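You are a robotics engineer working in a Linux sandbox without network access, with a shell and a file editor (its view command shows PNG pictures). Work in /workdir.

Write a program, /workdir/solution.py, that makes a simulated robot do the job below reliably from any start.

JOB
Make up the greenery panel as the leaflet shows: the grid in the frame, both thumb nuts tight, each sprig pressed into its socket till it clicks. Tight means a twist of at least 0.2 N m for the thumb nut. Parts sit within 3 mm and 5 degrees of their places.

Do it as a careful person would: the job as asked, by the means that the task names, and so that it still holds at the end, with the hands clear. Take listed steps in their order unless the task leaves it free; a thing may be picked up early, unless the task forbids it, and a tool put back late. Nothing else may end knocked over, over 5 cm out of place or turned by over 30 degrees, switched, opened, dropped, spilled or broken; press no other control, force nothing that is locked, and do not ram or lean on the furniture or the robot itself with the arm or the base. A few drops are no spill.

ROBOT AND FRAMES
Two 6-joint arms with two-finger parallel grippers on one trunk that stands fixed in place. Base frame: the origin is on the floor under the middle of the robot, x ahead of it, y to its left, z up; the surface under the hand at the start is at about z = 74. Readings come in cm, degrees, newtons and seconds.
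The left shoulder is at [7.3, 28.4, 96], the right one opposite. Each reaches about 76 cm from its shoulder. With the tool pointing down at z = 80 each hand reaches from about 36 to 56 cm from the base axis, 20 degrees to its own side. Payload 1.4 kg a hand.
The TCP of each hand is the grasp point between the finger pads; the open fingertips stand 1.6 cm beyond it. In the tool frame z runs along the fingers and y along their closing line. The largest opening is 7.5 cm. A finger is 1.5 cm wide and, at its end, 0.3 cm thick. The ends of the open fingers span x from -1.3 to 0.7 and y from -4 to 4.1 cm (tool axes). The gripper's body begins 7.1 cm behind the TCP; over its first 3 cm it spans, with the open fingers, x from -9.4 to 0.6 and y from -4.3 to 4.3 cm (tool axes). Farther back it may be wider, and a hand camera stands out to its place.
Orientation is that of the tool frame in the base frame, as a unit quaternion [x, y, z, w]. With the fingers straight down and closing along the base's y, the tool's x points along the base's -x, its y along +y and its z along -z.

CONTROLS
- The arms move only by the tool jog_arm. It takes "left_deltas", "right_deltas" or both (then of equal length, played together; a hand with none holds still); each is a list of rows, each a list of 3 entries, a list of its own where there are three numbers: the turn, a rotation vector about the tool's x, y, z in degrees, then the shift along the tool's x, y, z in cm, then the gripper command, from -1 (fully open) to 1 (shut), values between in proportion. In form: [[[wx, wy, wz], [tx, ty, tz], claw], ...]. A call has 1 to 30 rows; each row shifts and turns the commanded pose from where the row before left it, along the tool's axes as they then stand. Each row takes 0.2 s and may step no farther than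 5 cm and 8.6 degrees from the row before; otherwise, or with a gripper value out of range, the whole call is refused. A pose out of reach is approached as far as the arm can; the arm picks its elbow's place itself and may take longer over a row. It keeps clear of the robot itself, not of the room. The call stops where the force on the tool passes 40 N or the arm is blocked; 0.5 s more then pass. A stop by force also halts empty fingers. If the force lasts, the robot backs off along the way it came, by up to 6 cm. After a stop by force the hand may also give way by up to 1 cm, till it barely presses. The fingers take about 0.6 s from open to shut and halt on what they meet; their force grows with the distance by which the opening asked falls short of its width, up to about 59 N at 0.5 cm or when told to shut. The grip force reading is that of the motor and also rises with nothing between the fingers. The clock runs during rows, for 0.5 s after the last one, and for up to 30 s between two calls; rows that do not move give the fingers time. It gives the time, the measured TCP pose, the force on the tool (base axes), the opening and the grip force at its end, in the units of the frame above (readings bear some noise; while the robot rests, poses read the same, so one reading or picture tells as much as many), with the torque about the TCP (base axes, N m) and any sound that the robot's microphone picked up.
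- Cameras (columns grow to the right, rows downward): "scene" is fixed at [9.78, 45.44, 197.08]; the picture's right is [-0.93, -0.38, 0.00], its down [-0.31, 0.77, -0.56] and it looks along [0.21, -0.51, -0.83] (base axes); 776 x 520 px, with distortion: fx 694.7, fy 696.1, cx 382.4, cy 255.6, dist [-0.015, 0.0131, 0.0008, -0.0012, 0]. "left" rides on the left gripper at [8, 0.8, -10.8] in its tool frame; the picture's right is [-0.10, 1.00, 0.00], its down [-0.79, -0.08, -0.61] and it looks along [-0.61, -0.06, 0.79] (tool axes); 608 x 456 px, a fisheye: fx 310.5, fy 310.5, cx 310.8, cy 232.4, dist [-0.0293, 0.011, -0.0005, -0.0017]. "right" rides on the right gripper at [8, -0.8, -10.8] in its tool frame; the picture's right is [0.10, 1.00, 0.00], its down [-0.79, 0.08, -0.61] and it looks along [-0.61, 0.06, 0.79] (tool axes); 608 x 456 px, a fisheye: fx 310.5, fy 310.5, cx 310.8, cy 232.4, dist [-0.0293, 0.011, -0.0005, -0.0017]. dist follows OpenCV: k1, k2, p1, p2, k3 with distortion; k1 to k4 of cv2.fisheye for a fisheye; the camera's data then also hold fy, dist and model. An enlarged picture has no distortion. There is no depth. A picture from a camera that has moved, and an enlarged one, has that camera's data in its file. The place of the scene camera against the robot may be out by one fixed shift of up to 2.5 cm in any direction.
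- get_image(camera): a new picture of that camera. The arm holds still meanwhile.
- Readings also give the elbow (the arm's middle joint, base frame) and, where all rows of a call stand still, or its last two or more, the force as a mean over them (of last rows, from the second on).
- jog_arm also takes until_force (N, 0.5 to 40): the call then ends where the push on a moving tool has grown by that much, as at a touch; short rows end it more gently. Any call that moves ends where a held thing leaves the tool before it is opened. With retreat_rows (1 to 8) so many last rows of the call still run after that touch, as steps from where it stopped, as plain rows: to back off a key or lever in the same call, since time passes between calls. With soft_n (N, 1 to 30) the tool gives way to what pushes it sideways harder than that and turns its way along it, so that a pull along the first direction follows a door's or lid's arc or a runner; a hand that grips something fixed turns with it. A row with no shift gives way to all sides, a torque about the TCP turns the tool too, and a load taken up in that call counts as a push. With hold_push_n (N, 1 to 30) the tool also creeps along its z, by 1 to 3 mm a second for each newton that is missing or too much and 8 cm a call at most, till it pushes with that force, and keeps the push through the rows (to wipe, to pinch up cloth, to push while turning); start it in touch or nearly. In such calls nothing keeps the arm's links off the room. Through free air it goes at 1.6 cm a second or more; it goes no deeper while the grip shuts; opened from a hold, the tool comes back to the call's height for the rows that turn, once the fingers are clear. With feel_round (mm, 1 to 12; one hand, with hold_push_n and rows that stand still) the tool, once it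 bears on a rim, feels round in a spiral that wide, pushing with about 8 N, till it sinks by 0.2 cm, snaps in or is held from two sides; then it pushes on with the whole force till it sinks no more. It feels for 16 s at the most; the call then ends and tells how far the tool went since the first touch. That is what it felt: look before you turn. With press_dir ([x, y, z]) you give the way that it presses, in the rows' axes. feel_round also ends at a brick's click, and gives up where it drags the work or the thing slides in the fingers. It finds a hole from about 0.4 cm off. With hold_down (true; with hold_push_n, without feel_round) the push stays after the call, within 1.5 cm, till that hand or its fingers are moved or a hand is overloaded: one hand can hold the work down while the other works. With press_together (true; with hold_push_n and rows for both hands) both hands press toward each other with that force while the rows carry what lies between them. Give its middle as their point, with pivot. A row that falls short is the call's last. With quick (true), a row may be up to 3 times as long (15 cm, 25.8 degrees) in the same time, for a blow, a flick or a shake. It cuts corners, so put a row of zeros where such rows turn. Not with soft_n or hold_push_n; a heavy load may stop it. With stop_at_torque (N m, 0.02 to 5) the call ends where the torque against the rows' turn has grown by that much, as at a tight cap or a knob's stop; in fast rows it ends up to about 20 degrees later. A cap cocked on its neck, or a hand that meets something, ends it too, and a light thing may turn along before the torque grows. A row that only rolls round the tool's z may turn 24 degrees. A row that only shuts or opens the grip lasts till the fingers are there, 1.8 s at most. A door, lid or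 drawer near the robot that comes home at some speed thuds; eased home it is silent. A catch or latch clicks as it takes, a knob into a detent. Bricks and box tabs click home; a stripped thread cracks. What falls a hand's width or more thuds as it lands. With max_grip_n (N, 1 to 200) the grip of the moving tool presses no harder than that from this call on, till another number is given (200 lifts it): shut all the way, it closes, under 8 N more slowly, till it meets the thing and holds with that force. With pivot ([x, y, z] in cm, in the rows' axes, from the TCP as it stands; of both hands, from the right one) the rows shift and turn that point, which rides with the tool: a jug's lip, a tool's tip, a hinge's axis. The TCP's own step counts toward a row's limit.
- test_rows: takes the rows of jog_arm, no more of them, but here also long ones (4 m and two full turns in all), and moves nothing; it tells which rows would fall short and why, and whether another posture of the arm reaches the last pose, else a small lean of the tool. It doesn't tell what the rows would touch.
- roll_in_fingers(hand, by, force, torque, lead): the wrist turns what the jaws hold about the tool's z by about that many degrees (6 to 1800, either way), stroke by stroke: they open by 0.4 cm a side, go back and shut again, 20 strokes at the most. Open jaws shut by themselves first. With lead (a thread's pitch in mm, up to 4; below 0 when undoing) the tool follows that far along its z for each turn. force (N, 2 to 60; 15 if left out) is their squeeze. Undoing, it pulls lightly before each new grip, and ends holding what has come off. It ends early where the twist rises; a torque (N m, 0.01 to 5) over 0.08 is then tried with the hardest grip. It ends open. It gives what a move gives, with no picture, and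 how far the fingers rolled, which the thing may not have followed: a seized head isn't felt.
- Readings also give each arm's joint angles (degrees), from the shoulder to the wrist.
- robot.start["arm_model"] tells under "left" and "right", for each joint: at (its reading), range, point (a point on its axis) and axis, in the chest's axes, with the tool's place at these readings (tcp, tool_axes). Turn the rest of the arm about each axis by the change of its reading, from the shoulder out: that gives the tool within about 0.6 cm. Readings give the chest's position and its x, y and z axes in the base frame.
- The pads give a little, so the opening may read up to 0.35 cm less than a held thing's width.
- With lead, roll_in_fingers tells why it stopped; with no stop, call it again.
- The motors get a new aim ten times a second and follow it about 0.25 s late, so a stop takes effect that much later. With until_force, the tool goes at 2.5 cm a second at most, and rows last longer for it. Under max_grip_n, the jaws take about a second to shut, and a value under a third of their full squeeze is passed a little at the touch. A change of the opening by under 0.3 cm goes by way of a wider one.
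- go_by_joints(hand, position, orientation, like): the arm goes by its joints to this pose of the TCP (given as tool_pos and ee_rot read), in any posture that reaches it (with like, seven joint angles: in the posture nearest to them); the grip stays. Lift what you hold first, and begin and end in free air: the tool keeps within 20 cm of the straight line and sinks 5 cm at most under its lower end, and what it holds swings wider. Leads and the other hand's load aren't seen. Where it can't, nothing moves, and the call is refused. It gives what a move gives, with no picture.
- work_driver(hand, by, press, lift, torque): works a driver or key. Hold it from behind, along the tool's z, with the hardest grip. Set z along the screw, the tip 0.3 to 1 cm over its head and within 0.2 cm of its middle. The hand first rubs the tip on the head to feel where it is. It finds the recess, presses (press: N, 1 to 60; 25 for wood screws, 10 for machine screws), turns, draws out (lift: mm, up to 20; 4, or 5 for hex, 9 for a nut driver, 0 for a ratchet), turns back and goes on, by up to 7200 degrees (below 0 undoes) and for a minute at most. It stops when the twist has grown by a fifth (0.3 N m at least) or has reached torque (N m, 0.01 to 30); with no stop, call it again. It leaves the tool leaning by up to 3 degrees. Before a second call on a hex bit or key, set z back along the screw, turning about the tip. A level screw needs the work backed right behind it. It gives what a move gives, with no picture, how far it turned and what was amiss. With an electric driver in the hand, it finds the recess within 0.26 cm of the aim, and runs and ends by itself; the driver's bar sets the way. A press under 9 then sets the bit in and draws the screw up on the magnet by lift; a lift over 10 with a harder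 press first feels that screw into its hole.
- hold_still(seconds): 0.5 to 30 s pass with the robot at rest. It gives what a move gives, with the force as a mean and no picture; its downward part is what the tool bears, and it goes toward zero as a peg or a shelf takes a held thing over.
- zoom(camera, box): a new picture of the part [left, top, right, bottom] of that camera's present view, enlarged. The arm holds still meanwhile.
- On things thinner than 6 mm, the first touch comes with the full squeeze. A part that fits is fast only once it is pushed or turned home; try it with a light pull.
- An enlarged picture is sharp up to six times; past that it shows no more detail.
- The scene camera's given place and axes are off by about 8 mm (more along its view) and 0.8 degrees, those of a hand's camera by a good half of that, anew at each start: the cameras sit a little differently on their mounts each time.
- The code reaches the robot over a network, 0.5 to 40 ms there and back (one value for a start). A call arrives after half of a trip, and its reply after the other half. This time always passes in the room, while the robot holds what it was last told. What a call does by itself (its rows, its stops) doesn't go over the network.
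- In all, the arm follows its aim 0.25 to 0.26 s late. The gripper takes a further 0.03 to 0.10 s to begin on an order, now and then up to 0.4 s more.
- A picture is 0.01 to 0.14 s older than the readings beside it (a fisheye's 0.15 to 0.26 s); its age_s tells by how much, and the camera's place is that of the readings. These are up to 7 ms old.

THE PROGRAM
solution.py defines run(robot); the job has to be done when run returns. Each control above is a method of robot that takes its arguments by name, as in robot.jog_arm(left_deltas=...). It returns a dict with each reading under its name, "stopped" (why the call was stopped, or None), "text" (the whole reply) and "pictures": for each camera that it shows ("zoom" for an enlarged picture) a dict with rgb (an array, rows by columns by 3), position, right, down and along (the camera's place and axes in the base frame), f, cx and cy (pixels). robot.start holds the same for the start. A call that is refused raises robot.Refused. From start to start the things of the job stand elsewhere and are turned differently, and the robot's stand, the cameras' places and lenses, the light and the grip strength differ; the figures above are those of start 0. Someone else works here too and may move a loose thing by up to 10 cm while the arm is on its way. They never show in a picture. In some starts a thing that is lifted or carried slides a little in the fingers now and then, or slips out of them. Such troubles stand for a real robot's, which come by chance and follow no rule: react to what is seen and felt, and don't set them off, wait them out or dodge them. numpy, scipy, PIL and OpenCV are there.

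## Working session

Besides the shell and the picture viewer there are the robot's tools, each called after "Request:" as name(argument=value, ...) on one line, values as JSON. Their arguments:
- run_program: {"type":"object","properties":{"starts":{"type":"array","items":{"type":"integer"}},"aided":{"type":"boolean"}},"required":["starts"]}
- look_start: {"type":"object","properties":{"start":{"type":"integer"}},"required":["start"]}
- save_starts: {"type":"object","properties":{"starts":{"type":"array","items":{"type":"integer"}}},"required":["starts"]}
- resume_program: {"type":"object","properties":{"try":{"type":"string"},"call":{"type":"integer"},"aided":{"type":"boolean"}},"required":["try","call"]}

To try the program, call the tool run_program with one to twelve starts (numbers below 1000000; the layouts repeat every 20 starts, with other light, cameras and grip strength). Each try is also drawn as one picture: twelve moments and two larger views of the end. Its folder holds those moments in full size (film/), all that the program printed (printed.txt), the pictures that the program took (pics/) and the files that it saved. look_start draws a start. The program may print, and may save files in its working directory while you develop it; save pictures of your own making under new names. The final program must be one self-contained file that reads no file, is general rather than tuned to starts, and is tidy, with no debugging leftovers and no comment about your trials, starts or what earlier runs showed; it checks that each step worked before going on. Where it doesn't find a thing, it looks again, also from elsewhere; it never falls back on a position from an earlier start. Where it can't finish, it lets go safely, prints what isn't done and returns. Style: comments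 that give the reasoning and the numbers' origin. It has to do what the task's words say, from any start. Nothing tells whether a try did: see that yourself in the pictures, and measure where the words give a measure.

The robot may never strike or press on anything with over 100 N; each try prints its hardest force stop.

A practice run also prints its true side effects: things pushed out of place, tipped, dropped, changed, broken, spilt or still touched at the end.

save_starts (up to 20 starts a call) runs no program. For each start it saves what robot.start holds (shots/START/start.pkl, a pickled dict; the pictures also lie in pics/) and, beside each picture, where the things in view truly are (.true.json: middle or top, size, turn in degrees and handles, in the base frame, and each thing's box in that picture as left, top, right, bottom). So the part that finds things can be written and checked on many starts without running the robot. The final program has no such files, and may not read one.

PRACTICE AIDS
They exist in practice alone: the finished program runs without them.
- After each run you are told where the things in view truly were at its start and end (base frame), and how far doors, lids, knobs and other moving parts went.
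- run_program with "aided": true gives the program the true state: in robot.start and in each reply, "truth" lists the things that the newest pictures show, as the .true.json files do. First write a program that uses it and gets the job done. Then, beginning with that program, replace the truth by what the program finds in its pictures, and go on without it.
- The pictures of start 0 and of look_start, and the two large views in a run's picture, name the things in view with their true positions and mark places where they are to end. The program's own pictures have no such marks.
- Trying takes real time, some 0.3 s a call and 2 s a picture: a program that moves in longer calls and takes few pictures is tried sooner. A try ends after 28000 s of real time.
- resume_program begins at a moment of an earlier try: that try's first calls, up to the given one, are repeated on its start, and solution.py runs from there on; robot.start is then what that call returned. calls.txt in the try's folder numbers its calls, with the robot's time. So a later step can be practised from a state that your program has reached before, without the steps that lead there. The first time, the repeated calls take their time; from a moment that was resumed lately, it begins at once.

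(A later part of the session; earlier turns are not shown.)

```bash
cd /workdir; ls; wc -l src/*.py; cat dev/build.sh; cat dev/sum.sh; cat dev/lg.sh
```

```text
dev
pics
runs
shots
solution.py
src
start0
view
   116 src/10_core.py
    43 src/20_parts.py
   113 src/30_kin.py
   161 src/40_pic.py
   343 src/50_fit.py
   239 src/60_arm.py
   183 src/70_world.py
   184 src/80_cell.py
   404 src/85_handle.py
   310 src/90_job.py
  2096 total
#!/bin/bash
# build.sh [extra python line]: development build
cd /workdir; cat src/*.py dev/hooks.py > dev/sol.py; cp dev/sol.py solution.py; echo "$1" >> solution.py; python3 -m pyflakes solution.py 2>/dev/null
python3 -c "import ast;ast.parse(open('/workdir/solution.py').read())"
#!/bin/bash
# sum.sh run: the notable lines of each try
for d in /workdir/runs/$(printf %03d $1)_start*; do echo "## ${d##*/}"; awk '/^==/{s=$0; sub(/ [0-9.]+ [0-9.]+$/,"",s)} /^(TROUBLE|BLOCKED|PATHCLEAR|SHORT| RIM|  NOTE|  STOP|MOVED|ASIDE|HALTED|ABORT|lay|Traceback)/{if(s!=""){printf "\n%s:", s; s=""}; if($1~/lay|MOVED|RIM|ASIDE|HALTED/) printf " %s",$1; else printf " <%s>", substr($0,1,130)} END{print ""}' $d/log.txt | sed -E 's/ +/ /g' | grep -v '^$'; done
#!/bin/bash
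# lg.sh run start [from-pattern]: compact log
f=$(printf "/workdir/runs/%03d_start%s/log.txt" $1 $2)
awk '/^  #/{sub(/ +#/,"");sub(/ look/,"L");sub(/ zoom/,"Z");p=p" #"$0;next}{print $0 p;p=""}' $f | tr -s ' '
```

```bash
cd /workdir; cat src/10_core.py src/20_parts.py src/60_arm.py
```

```text
import itertools
from collections import namedtuple
from contextlib import suppress
from functools import cached_property, partial

import cv2
import numpy as np
from scipy import ndimage
from scipy.optimize import least_squares
from scipy.spatial.transform import Rotation


class Trouble(Exception):
    """A step did not work out; the hand is empty or can safely let go."""


# ---------------------------------------------------------------------------
# Geometry (cm and degrees throughout; a pose is a 4 x 4 matrix)
# ---------------------------------------------------------------------------

ZERO, UP = np.zeros(3), np.array([0.0, 0.0, 1.0])


def norm(v):
    return np.linalg.norm(v, axis=-1)


def unit(v):
    v = np.asarray(v, float)
    return v / (norm(v)[..., None] + 1e-12)


def sind(angle):
    return np.sin(np.radians(angle))


def cosd(angle):
    return np.cos(np.radians(angle))


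def atan2d(y, x):
    return np.degrees(np.arctan2(y, x))


def angle_between(a, b):
    return atan2d(norm(np.cross(a, b)), np.sum(a * b, -1))


def rot(vector):
    return Rotation.from_rotvec(vector, degrees=True).as_matrix()


def rotvec(matrix):
    return Rotation.from_matrix(matrix).as_rotvec(degrees=True)


def about(axis, angle):
    """Rotation matrices about the x, y or z axis (0, 1, 2), for any array of angles."""
    i, j = (axis + 1) % 3, (axis + 2) % 3
    R = np.zeros(np.shape(angle) + (3, 3))
    R[..., axis, axis] = 1
    R[..., i, i] = R[..., j, j] = cosd(angle)
    R[..., j, i] = sind(angle)
    R[..., i, j] = -R[..., j, i]
    return R


def swing(a, b):
    """The smallest rotation that takes direction a to direction b."""
    return rot(unit(np.cross(a, b) + [1e-9, 0, 0]) * angle_between(a, b))


def pose(R, p):
    T = np.zeros(np.broadcast_shapes(np.shape(R)[:-2], np.shape(p)[:-1]) + (4, 4))
    T[..., :3, :3], T[..., :3, 3], T[..., 3, 3] = R, p, 1
    return T


def shift(p):
    return pose(np.eye(3), p)


def flat_pose(x, y, yaw, z):
    return pose(about(2, yaw), [x, y, z])


def raised(T, height):
    return shift(height * UP) @ T


def yaw_of(T):
    return atan2d(T[..., 1, 0], T[..., 0, 0])


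def inv(T):
    Rt = np.swapaxes(T[..., :3, :3], -1, -2)
    return pose(Rt, -(Rt @ T[..., :3, 3:])[..., 0])


def apply(T, points):
    """Points carried by one pose, or (n x 3) points by each of several poses."""
    if T.ndim == 2:
        return np.asarray(points, float) @ T[:3, :3].T + T[:3, 3]
    return np.asarray(points, float) @ np.swapaxes(T[..., :3, :3], -1, -2) + T[..., None, :3, 3]


def nudge(T, x):
    """T turned by x[:3] and shifted by x[3:6] in its own axes."""
    return T @ pose(rot(x[:3]), x[3:6])


def lattice(*axes):
    """All combinations of the given values, one per row."""
    return np.stack(np.meshgrid(*axes, indexing="ij"), -1).reshape(-1, len(axes)).astype(float)


# ---------------------------------------------------------------------------
# The parts. Sizes were measured in enlarged pictures; each origin is the
# middle of the part's underside, with x along its long side.
# ---------------------------------------------------------------------------

TABLE = 74.0                       # height of the work surface, as the task gives it

FRAME_OUTER = (14.5, 9.78)         # half length and half width
FRAME_INNER = (13.0, 8.26)
FRAME_RIM, FRAME_FLOOR = 2.08, 0.9  # heights of the rim and of the back board

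PITCH, ROW = 6.8, 5.89             # the sockets form equilateral triangles
GRID_BORDER = (12.6, 7.9)          # middle lines of the outer bars
BAR = 0.31                         # width and height of a bar
SOCKET_RADIUS, SOCKET_TOP = 0.65, 1.77
STUD_X = 11.22                     # the eyes and the studs lie on the long middle line
STUD_RADIUS, STUD_TOP = 0.29, 2.7
EYE_RADIUS, EYE_TOP = 0.85, 0.8
STEM_RADIUS, STEM_LENGTH = 0.28, 1.2
COLLAR_RADIUS, COLLAR_LENGTH = 0.63, 1.0
SPRIG_HEIGHT = 3.85                # from the stem's tip to the middle of the head
FLATNESS = np.array([1, 1, 0.83])  # a head is a flattened ball

# Nuts and sprigs have their origin in the middle of the head and z pointing away from the foot.
# Each kind: its colour, how many there are, the head's radius, and its middle over the foot.
Kind = namedtuple("Kind", "name colour count radius height")
NUT = Kind("thumb nut", "yellow", 2, 1.25, 1.4)
WHITE = Kind("white sprig", "white", 1, 2.17, SPRIG_HEIGHT)
YELLOW = Kind("yellow sprig", "yellow", 4, 2.35, SPRIG_HEIGHT)
PURPLE = Kind("purple sprig", "purple", 2, 2.17, SPRIG_HEIGHT)
BOXWOOD = Kind("boxwood sprig", "boxwood", 4, 2.25, SPRIG_HEIGHT)

# The leaflet's steps 4 to 7 with the sockets of its view from above. The pattern is the
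# same after half a turn, so it does not matter which way round the grid lies.
PLANTING = {
    WHITE: [(0, 0)],
    YELLOW: [(PITCH, 0), (-PITCH, 0), (PITCH / 2, ROW), (-PITCH / 2, -ROW)],
    PURPLE: [(-PITCH / 2, ROW), (PITCH / 2, -ROW)],
    BOXWOOD: [(1.5 * PITCH, ROW), (1.5 * PITCH, -ROW), (-1.5 * PITCH, ROW), (-1.5 * PITCH, -ROW)],
}
SOCKETS = np.array([socket for sockets in PLANTING.values() for socket in sockets], float)


# ---------------------------------------------------------------------------
# Self-calibration
# ---------------------------------------------------------------------------

class Panel:
    """The frame or the grid as it lies level in one place. Its sightings calibrate the arms."""

    def __init__(self, shape, T, z):
        self.shape, self.z = shape, z
        self.place = np.array([T[0, 3], T[1, 3], yaw_of(T)])

    @property
    def T(self):
        return flat_pose(*self.place, self.z)


class Calibration:
    """Finds the arms' errors and the panels' places that agree with all sightings."""

    def __init__(self, arms):
        self.sightings = {arm: [] for arm in arms}
        self.panels = []

    def add(self, pic, panel, fit):
        if panel not in self.panels:
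            self.panels.append(panel)
        # The arm's model itself is good to about 0.12 degrees and 0.05 cm.
        weight = np.linalg.inv(np.linalg.cholesky(fit.covariance + np.diag([0.12] * 3 + [0.05] * 3) ** 2))
        self.sightings[pic.arm].append((pic.q, inv(pic.T) @ fit.T, self.panels.index(panel), weight))

    def solve(self):
        arms = [arm for arm, seen in self.sightings.items() if seen]
        data = [[np.array(column) for column in zip(*self.sightings[arm])] for arm in arms]
        count = len(arms) * len(ArmErrors.SPREAD)

        def split(y):
            return y[:count].reshape(len(arms), -1) * ArmErrors.SPREAD, y[count:].reshape(-1, 3)

        def misses(y):
            errors, places = split(y)
            panels = inv(np.array([flat_pose(*place, panel.z) for place, panel in zip(places, self.panels)]))
            parts = [y[:count]]
            for arm, x, (q, in_camera, index, weight) in zip(arms, errors, data):
                off = panels[index] @ arm.errors.tool(q, x) @ arm.errors.mount(x) @ in_camera
                miss = np.einsum("nij,nj->ni", weight, np.hstack([rotvec(off[:, :3, :3]), off[:, :3, 3]]))
                parts.append((miss / (1 + (norm(miss)[:, None] / 5) ** 2) ** 0.4).ravel())   # a wrong one fades out
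            return np.concatenate(parts)

        start = [arm.errors.values / ArmErrors.SPREAD for arm in arms] + [panel.place for panel in self.panels]
        errors, places = split(least_squares(misses, np.concatenate(start), ftol=1e-3, max_nfev=25).x)
        for arm, x in zip(arms, errors):
            arm.errors.values = x
        for panel, place in zip(self.panels, places):
            panel.place = place


# ---------------------------------------------------------------------------
# Moving an arm
# ---------------------------------------------------------------------------

FULL_GAP = 7.5


class Arm:
    """One arm with its camera. Poses given to it and read from T are true ones, not readings."""

    def __init__(self, robot, hand):
        self.robot, self.hand = robot, hand
        self.errors = ArmErrors(hand)
        self.lens = Picture(robot.start["pictures"][hand], None)
        self.tint = table_colour(self.lens.rgb)
        self.claw, self.heard = -1.0, ""
        self.read(robot.start)

    def read(self, reply):
        self.reply = reply
        self.reading = pose(Rotation.from_quat(self.value("ee_rot")).as_matrix(), self.value("tool_pos"))
        self.q = inverse(self.hand, self.reading)     # finer than the rounded joint angles
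        self.gap = self.value("finger_gap")
        self.heard += "".join(line for line in reply["text"].splitlines() if line.startswith("heard"))
        return reply

    def value(self, name):
        return self.reply[f"{self.hand}_{name}"]

    @property
    def T(self):
        return self.errors.tool(self.q)

    def jog(self, steps, **options):
        """Play (turn, shift) rows, 30 to a call, until they end or a call is stopped or falls short."""
        rows = [[list(map(float, turn)), list(map(float, move)), self.claw] for turn, move in steps]
        for first in range(0, len(rows), 30):
            self.read(self.robot.jog_arm(**{f"{self.hand}_deltas": rows[first:first + 30]}, **options))
            if "left the tool" in (self.reply["stopped"] or ""):
                raise Trouble(f"what the {self.hand} hand held has slipped out")
            if self.reply["stopped"] or "out of reach" in self.reply["text"]:
                break
        return self.reply

    def follow(self, path, stride=3.0, turn=8.0, **options):
        """Go through the poses in straight pieces, at most stride cm and turn degrees a row."""
        steps, here = [], self.reading
        for there in self.errors.reading(np.array(path)):
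            way, spin = there[:3, 3] - here[:3, 3], rotvec(here[:3, :3].T @ there[:3, :3])
            n = int(max(norm(way) / stride, norm(spin) / turn)) + 1
            steps += [(spin / n, way / n @ here[:3, :3] @ rot(spin * i / n)) for i in range(n)]
            here = there
        return self.jog(steps, **options)

    def move(self, T, stride=1.5, **options):
        return self.follow([T], stride, **options)

    def move_by(self, way, stride=1.5, **options):
        n = int(norm(way) / stride) + 1
        return self.jog([(ZERO, np.divide(way, n) @ self.T[:3, :3])] * n, **options)

    def settle(self, T, within=0.1, degrees=0.7):
        """Go to T; small corrections take out the 1 to 2 mm that friction leaves. False if something is in the way."""
        for _ in range(5):
            off = inv(self.T) @ T
            spin = rotvec(off[:3, :3])
            if norm((T - self.T)[:3, 3] * [1, 1, 0.5]) < within and norm(spin) < degrees:
                break
            if norm(off[:3, 3]) > 0.4 or norm(spin) > 2:
                self.move(T, 0.7)
            else:
                self.jog([(0.7 * spin, 0.7 * off[:3, 3])])
            if self.reply["stopped"] or not self.is_at(T):
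                log('BLOCKED', (self.T - T)[:3, 3], self.value('wrist_force'))
                return False
        return True

    def lower(self, T, force):
        """Go straight down to the height of T or till it pushes with force; gives the height still left."""
        for _ in range(2):         # a brush that is over at once stops a call as well
            left = self.T[2, 3] - T[2, 3]
            if left > 0.05 and not self.move_by(-left * UP, 0.2, until_force=force)["stopped"]:
                break
        return self.T[2, 3] - T[2, 3]

    def feel_down(self, T):
        """Lower toward T, feeling round for the way in if it bears too early; gives the height still left."""
        if self.lower(T, 5) > 0.6:
            self.jog([(ZERO, ZERO)] * 2, hold_push_n=4, feel_round=3, press_dir=(-self.T[2, :3]).tolist())
        return self.T[2, 3] - T[2, 3]

    def ease_down(self, T, force):
        """Sink toward T in short steps, till it is there, pushes with force or clicks.

        A step into something adds up to 5 N, and at rest friction shows as up to 3 N. The hand
        gives way to what pushes it sideways harder than that. The wrist bends by some degrees
        under the push, which each step turns back: a sprig that leans does not click.
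        """
        unloaded = np.clip(self.value("wrist_force")[2], -3, 3)
        for _ in range(22):
            off, push = (T - self.T)[:3, 3], np.array(self.value("wrist_force"))
            if off[2] > -0.05:
                return
            way = [*(0.6 * off + 0.02 * (push - np.clip(push, -3, 3)))[:2], -0.16]
            self.jog([(0.6 * rotvec((inv(self.T) @ T)[:3, :3]), way @ self.T[:3, :3])])
            if self.value("wrist_force")[2] - unloaded > force or "snap" in self.reply["text"]:
                return

    def pause(self, rows=1):
        """Stand still; a hand camera's picture is up to 0.26 s old."""
        return self.jog([(ZERO, ZERO)] * rows)

    def set_gap(self, gap):
        self.claw = float(np.clip(1 - 2 * gap / FULL_GAP, -1, 1))
        for _ in range(3):
            if abs(self.gap - gap) > 0.15:
                self.pause()

    def shut(self, force):
        self.claw = 1.0
        return self.jog([(ZERO, ZERO)] * 2, max_grip_n=force)

    def look(self):
        return Picture(self.robot.get_image(camera=self.hand)["pictures"][self.hand], self.tint, self)

    def zoom(self, point, radius):
        """An enlarged picture of the room within radius of a point."""
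        centre = apply(inv(self.T @ self.errors.mount()), point)
        uv = self.lens.pixels(centre + radius * np.array([[1, 0, 0], [-1, 0, 0], [0, 1, 0], [0, -1, 0]]))
        box = np.clip([uv.min(0), uv.max(0)], [[0, 0], [8, 8]], [self.lens.size - 8, self.lens.size])
        return Picture(self.robot.zoom(camera=self.hand, box=box.ravel().tolist())["pictures"]["zoom"], self.tint, self)

    def station(self, azimuth, radius, z, heading=0.0, lean=0.0):
        """A tool pose given round the shoulder; heading counts from the arm's own direction."""
        return pose(hand_axes(azimuth + heading, lean),
                    shoulder(self.hand) * [1, 1, 0] + [radius * cosd(azimuth), radius * sind(azimuth), z])

    def sweep(self, start, end):
        """Poses from start to end, about a row apart, with all joints turning and the height changing evenly."""
        ends, count = inverse(self.hand, self.errors.reading(np.array([start, end]))), 20
        for _ in range(2):
            path = self.errors.tool(np.linspace(*ends, count))
            path[:, 2, 3] = np.linspace(start[2, 3], end[2, 3], count)
            steps = inv(path[:-1]) @ path[1:]
            count = int(count * max(*norm(steps[:, :3, 3]) / 3.8, *norm(rotvec(steps[:, :3, :3])) / 8)) + 2
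        outward = unit((path[:, :3, 3] - shoulder(self.hand)) * [1, 1, 0])
        for _ in range(4):
            path[:, :3, 3] += outward * np.maximum(1.5 - self.body_clearance(self.errors.reading(path)), 0)[:, None]
        return path

    def body_clearance(self, readings):
        """How far the camera is from where the robot stops it: 11 cm from the arm's foot and 2 cm from the plate."""
        camera = (readings @ [9.0, 0, -12.8, 1])[..., :3]
        off_plate = camera - np.clip(camera, [*PLATE_LOW, 0], [*PLATE_HIGH, PLATE_TOP])
        return np.minimum(norm((camera - shoulder(self.hand))[..., :2]) - 11, norm(off_plate) - 2)

    def margin(self, poses):
        """The joints' least distance from their stops, in the poses and a little above them; 0 or less if barred."""
        readings = self.errors.reading(poses)
        margin = np.minimum(*(joint_margin(inverse(self.hand, raised(readings, z))) for z in (0, 3.5)))
        return margin * (self.body_clearance(readings) > 1.5)

    def is_at(self, T):
        off = inv(self.T) @ T
        return norm(off[:3, 3]) < 1.2 and norm(rotvec(off[:3, :3])) < 4

    def reachable(self, poses):
        """The poses, drawn in toward the shoulder and tilted as far as the joints' ranges demand."""
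        inward = unit((shoulder(self.hand) - poses[:, :3, 3]) * [1, 1, 0])
        for _ in range(40):
            q = inverse(self.hand, self.errors.reading(poses))
            too_far = q[:, 2:3] < JOINT_LOW[2]
            if not too_far.any():
                break
            poses = shift(0.4 * too_far * inward) @ poses
        return self.errors.tool(np.clip(q, JOINT_LOW, JOINT_HIGH))

    def shy(self):
        """Back away upward and toward the middle of the arm's reach: nothing stands there."""
        offset = (self.T[:3, 3] - shoulder(self.hand)) * [1, 1, 0]
        self.move_by(np.clip(32 - norm(offset), -4, 4) * unit(offset) + 3 * UP, 1.0)
```

```bash
cd /workdir; cat src/85_handle.py
```

```text
# ---------------------------------------------------------------------------
# Handling nuts and sprigs
# ---------------------------------------------------------------------------

# How each is handled: where its head's middle lies in the tool frame, the jaws' opening before
# the grip, how far the hand hovers from it, the tilts at which it may be left on the table, and
# the hand's leans for fitting it. Only from 20 degrees on does the camera see a sprig's stem.
Manner = namedtuple("Manner", "hold opening hover rests leans best_lean")
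NUT_MANNER = Manner(np.array([0.05, 0, 0.85]), 3.6, 2.5, (0, 90), range(-36, 50, 12), 12)
SPRIG_MANNER = Manner(np.array([-0.3, 0, 0.3]), 5.6, 4.5, (56, 66, 90, 100, 136), range(20, 70, 8), 28)
SQUEEZE = 40                       # N; neither part is harmed, and a ball turns less in a firm grip
REGRIP = 7                         # the cost of laying a thing down and taking it again

# A way to take a thing; grip is the hand's pose in the thing's frame.
Plan = namedtuple("Plan", "cost arm thing grip")


def manner(kind):
    return NUT_MANNER if kind == NUT else SPRIG_MANNER


def grips(kind, leans, sides):
    """Hand poses round a thing in its own frame, a row of all headings for each lean and sideways tilt."""
    lean, side, heading = lattice(leans, [0] if kind == NUT else sides, HEADINGS).T.reshape(3, -1, len(HEADINGS))
    R = about(2, heading) @ about(0, side) @ hand_axes(0, lean)
    return pose(R, -R @ manner(kind).hold)


def lean_of(poses):
    return atan2d(-poses[..., 2, 0], -poses[..., 2, 2])


def awkwardness(kind, poses):
    """A cost for hand poses on an upright thing that stray from the best lean or tilt sideways."""
    return np.abs(lean_of(poses) - manner(kind).best_lean) / 16 + 5 * np.abs(poses[..., 2, 1])


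def backed(T, distance):
    """Tool poses drawn back as steeply upward as the fingers can slide past what lies between them."""
    return shift(distance * unit(UP - T[..., 2:3, 1] * T[..., :3, 1])) @ T


def resting_height(kind, tilt):
    """How high the head's middle is when a thing at this tilt touches the table."""
    if kind == NUT:
        return np.maximum(0.6 * np.abs(cosd(tilt)) + kind.radius * sind(tilt), kind.height * cosd(tilt))
    return np.maximum(WHITE.radius, kind.height * cosd(tilt) + STEM_RADIUS * sind(tilt))


class Handler(Cell):
    held = in_hand = None          # the nut or sprig in the busy hand, and its pose in the tool frame

    # -- Finding ------------------------------------------------------------

    def recognise(self, pics, thing, within, least=LIKELY):
        """Put a thing where the pictures show one of its kind that no other accounts for."""
        others = [other.centre for other in self.things if other is not thing]
        found = [(score - 0.02 * min(norm(place - thing.centre), 8), place)
                 for score, place in find_heads(pics, thing.kind, np.maximum(thing.centre[:2] - within, WORK_LOW),
                                                np.minimum(thing.centre[:2] + within, WORK_HIGH))
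                 if score > least and all(norm(place - other) > 2.8 for other in others)]
        if found:
            thing.centre = max(found, key=lambda candidate: candidate[0])[1]
        return bool(found)

    def search(self, thing):
        if not self.recognise(self.look_round(), thing, np.inf):
            raise Trouble(f"a {thing.kind.name} is nowhere to be seen")
        return thing

    def locate(self, arm, thing):
        """Measure a loose thing's place and axis in close views; False if it was elsewhere."""
        expected = thing.centre
        arm.set_gap(FULL_GAP)
        views = ((pic, arm.zoom(expected, 6)) for pic in self.views(arm, expected, 19, 4, (0, 15, 30, 45)))
        first = list(itertools.islice(views, 2))
        pics, zooms = [view[0] for view in first], [view[1] for view in first]
        if not self.recognise(pics, thing, 13):
            self.search(thing)
            return False
        for other in self.things:      # someone may have moved a neighbour, by up to 10 cm
            if not other.fitted and 0 < norm(other.centre - thing.centre) < 16:
                if head_scores(pics, other.kind, other.centre[None])[0] < 0.2:
                    self.recognise(pics, other, 11, CERTAIN)
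        if norm((thing.centre - expected)[:2]) > 2.2:
            log('MOVED', expected, thing.centre)
            if thing.kind != NUT:
                self.halt(arm, thing)
            return False
        if thing.kind == NUT:
            fit = self.measure_nut(zooms, thing.centre)
        else:
            fit = self.measure_sprig(zooms, thing.kind, thing.centre)
            if fit.T[2, 2] < cosd(10):     # a fallen one's stem has to be seen from several sides
                fit = self.measure_sprig(zooms + [view[1] for view in views], thing.kind, fit.T[:3, 3])
        thing.centre, thing.axis = fit.T[:3, 3], UP if fit.T[2, 2] > cosd(10) else fit.T[:3, 2]
        log('located', thing.kind.name, thing.centre, thing.axis, fit.support)
        return fit.support > 0.35

    def halt(self, arm, thing):
        """Watch a sprig that has moved. If it is rolling, stop it between the fingers: by itself it hardly slows."""
        G = grips(thing.kind, (10, 28, 46), [0]).reshape(-1, 4, 4)
        speed = ZERO
        for _ in range(6):
            poses = shift(thing.centre + 4 * speed) @ G       # about 4 s pass till the fingers can close there
            cost = self.cost(arm, raised(poses, 6), FULL_GAP, thing) + norm(norm((G - arm.T)[:, :3, :3]))
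            cost += np.minimum(self.cost(arm, poses, FULL_GAP, thing), 4)
            if cost.min() > 10:
                return
            self.travel(arm, raised(poses[cost.argmin()], 6))
            sightings = [self.spot(arm, thing), self.spot(arm, thing)]
            if None in sightings:
                return
            (before, then), (place, now) = sightings
            speed = (place - before) / (now - then)
            log('speed', speed, place)
            if norm(speed) < 0.12:
                return
            T = shift(place + 2 * speed) @ G[cost.argmin()]
            if norm((T - arm.T)[:2, 3]) < 4 and self.cost(arm, T[None], FULL_GAP, thing)[0] < 6:
                arm.follow([raised(T, 4), T])
                arm.shut(SQUEEZE)
                log('HALTED', arm.gap)
                thing.centre, speed = apply(arm.T, SPRIG_MANNER.hold), ZERO
                self.set_free(arm, thing.kind)

    def spot(self, arm, thing):
        """Where a sprig is if it lies on the table, and the time; None if the camera does not show it."""
        arm.pause(3)
        pic = arm.look()
        if not self.recognise([pic], thing, 9):
            return None
        guess = shift(pic.on_plane(pic.project(thing.centre), TABLE + WHITE.radius))
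        return fit_near([pic], Head(thing.kind), guess, (0, 0), 1, 0, (0.9, 0.6, 0.5)).T[:3, 3], arm.reply["time_s"]

    @staticmethod
    def measure_nut(zooms, centre):
        axes = [UP, -UP, *(about(2, HEADINGS[::3]) @ [1, 0, 0])]
        return max((fit_near(zooms, Nut, pose(swing(UP, axis), centre), (10, 0), 1, 1, (1.0, 0.6, 0.3, 0.2))
                    for axis in axes), key=lambda fit: fit.support + 0.1 * fit.T[2, 2])

    @staticmethod
    def measure_sprig(zooms, kind, centre):
        head = fit_near(zooms, Head(kind), shift(centre), (0, 0), 1, 1, (1.2, 0.8, 0.6))
        centre = head.T[:3, 3]
        scores = stem_scores(zooms, kind, centre) + 0.05 * DIRECTIONS[:, 2]
        log('stem', scores[0], scores.max(), DIRECTIONS[scores.argmax()])
        scores[0] = max(scores[0], 0) + 0.35      # most stand upright, and the holder hides the stem
        scores[centre[2] - kind.height * DIRECTIONS[:, 2] < TABLE - 0.8] = -np.inf
        axis = DIRECTIONS[scores.argmax()]
        if axis[2] > cosd(10):
            return head
        head = fit_near(zooms, Head(kind), pose(swing(UP, axis), centre), (0, 0), 1, 1, (0.8, 0.6))
        stem = fit_stem(zooms, kind, head.T[:3, 3], scores)
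        log('stem fit', stem.count, stem.support, stem.T[:3, 2], stem.x[3:])
        return stem if stem.support > 0.4 and stem.count > 30 else head

    # -- Choosing a grip ----------------------------------------------------

    def grip_cost(self, arm, poses, thing):
        """The cost of hand poses on a thing, with the way to and from them."""
        how = manner(thing.kind)
        return np.maximum(*(self.cost(arm, backed(poses, d), how.opening, thing) for d in (0, how.hover / 2)))

    def fitting_cost(self, arm, poses, thing, foot):
        """The cost of hand poses that hold a thing with its foot on a stud or socket."""
        sunk, leans = raised(poses, 0 if thing.kind == NUT else -STEM_LENGTH), manner(thing.kind).leans
        beyond = np.abs(lean_of(poses) - np.clip(lean_of(poses), leans[0] - 4, leans[-1] + 4))
        return self.grip_cost(arm, sunk, thing) + 6 * self.hidden(arm, poses, foot) + awkwardness(thing.kind, poses) + beyond

    def plan(self, thing, foot):
        """The best way to take a thing whose foot is to go to a point.

        Where no grip suits both ends, one is chosen from which it can be laid down more handily.
        """
        how, goal, plans = manner(thing.kind), shift(foot + thing.kind.height * UP), []
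        G = grips(thing.kind, how.leans, np.arange(-45, 50, 15))
        for arm in self.arms:
            cost = self.grip_cost(arm, thing.T @ G, thing) + self.hidden(arm, thing.T @ G, thing.centre)
            able = np.isfinite(cost.min(1))
            if able.any():
                cost[able] += self.fitting_cost(arm, goal @ G[able], thing, foot).min(1)[:, None]
                plans.append(Plan(cost.min(), arm, thing, G.reshape(-1, 4, 4)[cost.argmin()]))
        G = grips(thing.kind, np.arange(-150, 210, 12), (-30, -15, 0, 15, 30))
        for arm in self.arms if all(plan.cost > REGRIP for plan in plans) else ():
            cost = self.grip_cost(arm, thing.T @ G, thing) + awkwardness(thing.kind, G) / 4 + REGRIP
            plans.append(Plan(cost.min(), arm, thing, G.reshape(-1, 4, 4)[cost.argmin()]))
        return min(plans, key=lambda plan: (plan.cost + (plan.arm is not self.busy),
                                            norm(thing.centre - shoulder(plan.arm.hand))))

    # -- Taking, carrying and laying down -----------------------------------

    def fetch(self, kind, foot):
        """End with a thing of this kind in a hand that can bring its foot to the point."""
        loose = [thing for thing in self.things if thing.kind == kind and not thing.fitted]
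        if not loose:
            loose = [self.search(Thing(kind, foot))]
            self.things += loose
        plan = min((self.plan(thing, foot) for thing in loose), key=lambda plan: plan.cost)
        for _ in range(5):
            self.pick_up(plan, foot)
            if self.fitting_pose(foot)[0] < 12:
                return
            self.lay_down()
            plan = self.plan(plan.thing, foot)
        raise Trouble(f"no good grip on a {kind.name} was found")

    def pick_up(self, plan, foot):
        thing = plan.thing
        for _ in range(8):
            arm = plan.arm
            self.study(arm)
            found = self.locate(arm, thing)
            plan = self.plan(thing, foot)
            log('plan', plan.cost, plan.arm.hand, -plan.grip[2, :3])
            if found and np.isinf(plan.cost):
                raise Trouble(f"a {thing.kind.name} is out of reach")
            neighbour = found and self.in_the_way(plan)
            if neighbour:
                log('ASIDE', neighbour.kind.name, neighbour.centre)
                self.pick_up(self.plan(neighbour, foot), foot)
                self.lay_down()
            elif found and plan.arm is arm and self.take(plan):
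                self.inspect()
                return
        raise Trouble(f"a {thing.kind.name} could not be gripped")

    def in_the_way(self, plan):
        """A standing sprig that the hand or a lower thing would brush: toppled, it may roll off the table."""
        thing = plan.thing
        hand = apply(thing.T @ plan.grip, hand_points(plan.arm.hand, manner(thing.kind).opening)[0])
        for other in self.things:
            if not other.fitted and other.kind != NUT and other.centre[2] > max(thing.centre[2] + 0.8, TABLE + 3):
                gaps = [norm(centre - other.centre) - radius - 0.4 for centre, radius in thing.balls()]
                if min(*gaps, norm(hand - other.centre).min()) < other.kind.radius + 0.3:
                    return other
        return None

    def take(self, plan):
        """Grip a thing and lift it; False if it is no longer where it was seen."""
        arm, thing, how = plan.arm, plan.thing, manner(plan.thing.kind)
        shape, reaches = (Nut, (0.6, 0.3, 0.2)) if thing.kind == NUT else (Head(thing.kind), (0.9, 0.6, 0.5))
        arm.set_gap(how.opening)
        self.travel(arm, backed(thing.T @ plan.grip, how.hover))
        for hovering in (True, False):     # a look from just above it, and one when it is between the fingers
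            fit = fit_near([arm.zoom(thing.centre, 4.5)], shape, thing.T, (0, 0), 0.25, 0.15, reaches)
            log('take', fit.support, fit.x[3:])
            if fit.support > 0.35:
                thing.centre = fit.T[:3, 3]
            elif hovering:
                return False
            T = thing.T @ plan.grip
            T = raised(T, max(0, TABLE + 0.2 - apply(T, hand_points(arm.hand, how.opening)[0])[:, 2].min()))
            if not arm.settle(T):
                self.blocked.append(T)
                arm.move(backed(T, how.hover))
                return False
        arm.shut(SQUEEZE)
        log('gap', arm.gap, apply(inv(arm.T), thing.centre))
        if arm.gap < 1.3 * thing.kind.radius:
            self.release(arm, how)
            return False
        self.things.remove(thing)
        self.held, self.in_hand = thing, inv(arm.T) @ thing.T
        self.in_hand[1, 3] = 0     # the jaws centre it
        arm.move_by(3 * UP, 0.7)
        return True

    def release(self, arm, how):
        """Open the jaws and draw the hand back; what it held is noted where it is left."""
        if self.held:
            T = arm.T @ self.in_hand
            self.held.centre, self.held.axis = T[:3, 3], T[:3, 2]
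            self.things.append(self.held)
            self.held = None
        arm.set_gap(how.opening)
        arm.move(backed(arm.T, how.hover))

    def check_grip(self):
        if self.busy.gap < 1.3 * self.held.kind.radius:
            raise Trouble(f"a {self.held.kind.name} slipped out of the fingers")

    def inspect(self):
        """Measure how the held thing lies in the hand, as it may have slid; gives the picture."""
        self.check_grip()
        arm, kind, T = self.busy, self.held.kind, self.busy.T
        pic = arm.zoom(apply(T @ self.in_hand, -1.4 * UP), kind.radius + 2.3)

        def fit_in_hand(shape, spread, reaches, turn=0):
            H = pose(about(1, turn) @ self.in_hand[:3, :3], self.in_hand[:3, 3])
            fit = Fit([pic], shape, lambda x: T @ pose(rot(x[:3]) @ H[:3, :3], H[:3, 3] + x[3:]), spread, reaches)
            log(' inhand', fit.count, fit.support, fit.x)
            return fit

        if kind == NUT:
            fit = fit_in_hand(Nut, [1, 6, 0, 0.2, 0.1, 0.2], (0.6, 0.3, 0.2, 0.12))
            others = (fit_in_hand(Nut, [1, 12, 0, 0.4, 0.1, 0.4], (1.2, 0.6, 0.3, 0.2, 0.12), turn)
                      for turn in range(-45, 50, 15))
        else:
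            head = fit_in_hand(Head(kind), [0, 0, 0, 0.3, 0.01, 0.3], (0.9, 0.6, 0.5))
            if head.support > 0.3:
                self.in_hand = inv(T) @ head.T
            # The leaves leave the head's middle in doubt by 0.1 cm, which must not be taken for a tilt.
            fit = fit_in_hand(Stem(kind), [4, 2, 4, 0.12, 0.06, 0.12], (0.5, 0.4, 0.25, 0.15, 0.1))
            centre = apply(T, self.in_hand[:3, 3])
            others = (fit_stem([pic], kind, centre, stem_scores([pic], kind, centre) + 0.1 * DIRECTIONS @ axis)
                      for axis in [fit.T[:3, 2]])
        if fit.support < 0.6:      # it is not as it seemed: look for it all round
            other = max(others, key=lambda other: other.support)
            log(' OTHER', other.count, other.support, angle_between(other.T[:3, 2], fit.T[:3, 2]))
            if other.support > fit.support + 0.1 and other.count > fit.count:
                fit = other
        if fit.support > 0.4 and fit.count >= 12:
            self.in_hand = inv(T) @ fit.T
        return pic

    def upright(self, R, foot):
        """The hand pose nearest to the axes R that stands the held thing upright on a point."""
        R = swing(R @ self.in_hand[:3, 2], UP) @ R
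        return pose(R, foot - R @ apply(self.in_hand, -self.held.kind.height * UP))

    def fitting_pose(self, foot):
        """The cheapest hand pose that stands the held thing on a stud or socket, after its cost."""
        poses = pose(about(2, HEADINGS), foot) @ self.upright(self.busy.T[:3, :3], ZERO)
        cost = self.fitting_cost(self.busy, poses, self.held, foot) - self.busy.margin(poses) / 50
        return cost.min(), poses[cost.argmin()]

    def carry(self, goal):
        kind = self.held.kind
        self.travel(self.busy, goal, apply(self.in_hand, [-kind.height * UP, *kind.radius * DIRECTIONS[::100]]))
        self.check_grip()

    def mate(self, target, find, depth):
        """Bring the held thing's foot onto a stud or into a socket, till it has sunk by depth.

        That needs it within 0.2 cm, so find(picture, target) measures the target in the same
        picture as the thing. Gives the target as last measured.
        """
        arm = self.busy
        self.carry(raised(self.fitting_pose(target)[1], 0.9))
        for attempt in range(6):
            zoom = self.inspect()
            target = find(zoom, target)
            if attempt:
                # It bears on the rim, which tells whether its foot is nearer to the camera or farther.
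                foot = apply(arm.T @ self.in_hand, -self.held.kind.height * UP)
                way = zoom.on_plane(zoom.project(foot), target[2] - 0.05) - foot
                self.in_hand[:3, 3] += min(norm(way), 0.2) * unit(way) @ arm.T[:3, :3]
                log(' RIM', foot - target, apply(arm.T @ self.in_hand, -self.held.kind.height * UP) - target)
                arm.move_by(0.8 * UP)
            T = self.upright(arm.T[:3, :3], target)
            arm.settle(raised(T, 0.55))
            arm.ease_down(raised(T, -0.65), 7)
            log(' sunk', (arm.T - T)[:3, 3], arm.value('wrist_force'))
            self.check_grip()
            if T[2, 3] - arm.T[2, 3] > depth:
                return target
        raise Trouble(f"the {self.held.kind.name} does not go into place")

    def free_spots(self, arm):
        """Places on the table with room all round that are handy for the arm, 4 cm or more apart."""
        spots, space = self.room.cells[::4, ::4].reshape(-1, 3), self.room.elbow_room[::4, ::4].ravel()
        for other in self.things:
            space = np.minimum(space, norm(spots[:, :2] - other.centre[:2]) - other.kind.radius)
        merit = (np.minimum(space, 8) - np.maximum(np.abs(norm((spots - shoulder(arm.hand))[:, :2]) - 38) - 8, 0) / 3
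                 - norm(spots - self.grid.T[:3, 3]) / 30)
        for _ in range(5):
            best = merit.argmax()
            yield spots[best], space[best]
            merit[norm(spots - spots[best]) < 3.9] = -np.inf

    def lay_down(self):
        """Lay the held thing on a free part of the table, so that it is easy to take again.

        A sprig that rests on its stem can only roll round the tip, within 6.5 cm of that.
        """
        arm, thing, how = self.busy, self.held, manner(self.held.kind)
        on_panel = raised(self.grid.T, STUD_TOP + thing.kind.height) @ grips(thing.kind, [28], [0])
        handicaps = {taker: min(self.cost(taker, on_panel, how.opening).min(), 3) for taker in self.arms}
        turns, options = about(2, HEADINGS[::2]), []
        for (spot, space), tilt in itertools.product(self.free_spots(arm), how.rests):
            overhang = thing.kind.height * sind(tilt) if tilt < 90 else 0
            lying = pose(turns, spot) @ pose(about(1, tilt), [overhang, 0, resting_height(thing.kind, tilt)])
            poses = lying[:, None] @ pose(turns, ZERO) @ inv(self.in_hand)
            next_grips = lying @ grips(thing.kind, [tilt - 26], [0])[0, len(HEADINGS) // 2]
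            again = np.min([self.grip_cost(taker, next_grips, thing) + more for taker, more in handicaps.items()], 0)
            cost = (self.grip_cost(arm, poses, thing) + tilt / 6 + 3 * np.abs(poses[..., 2, 1])
                    + np.minimum(again, 8)[:, None] + 2 * max(7 - space, 0))
            options.append((cost.min(), poses.reshape(-1, 4, 4)[cost.argmin()]))
        cost, T = min(options, key=lambda option: option[0])
        log('lay', cost, (T @ self.in_hand)[:3, 3], (T @ self.in_hand)[:3, 2])
        if np.isinf(cost):
            raise Trouble(f"there is no place to lay the {thing.kind.name} down")
        self.carry(raised(T, 0.8))
        arm.ease_down(raised(T, -0.7), 4)
        self.set_free(arm, thing.kind)

    def set_free(self, arm, kind):
        """Let go of a thing on the table; the barely opened fingers first stop any rolling."""
        for play in (0.6, 2.6):
            arm.set_gap(2 * kind.radius + play)
        self.release(arm, manner(kind)._replace(opening=arm.gap))
```

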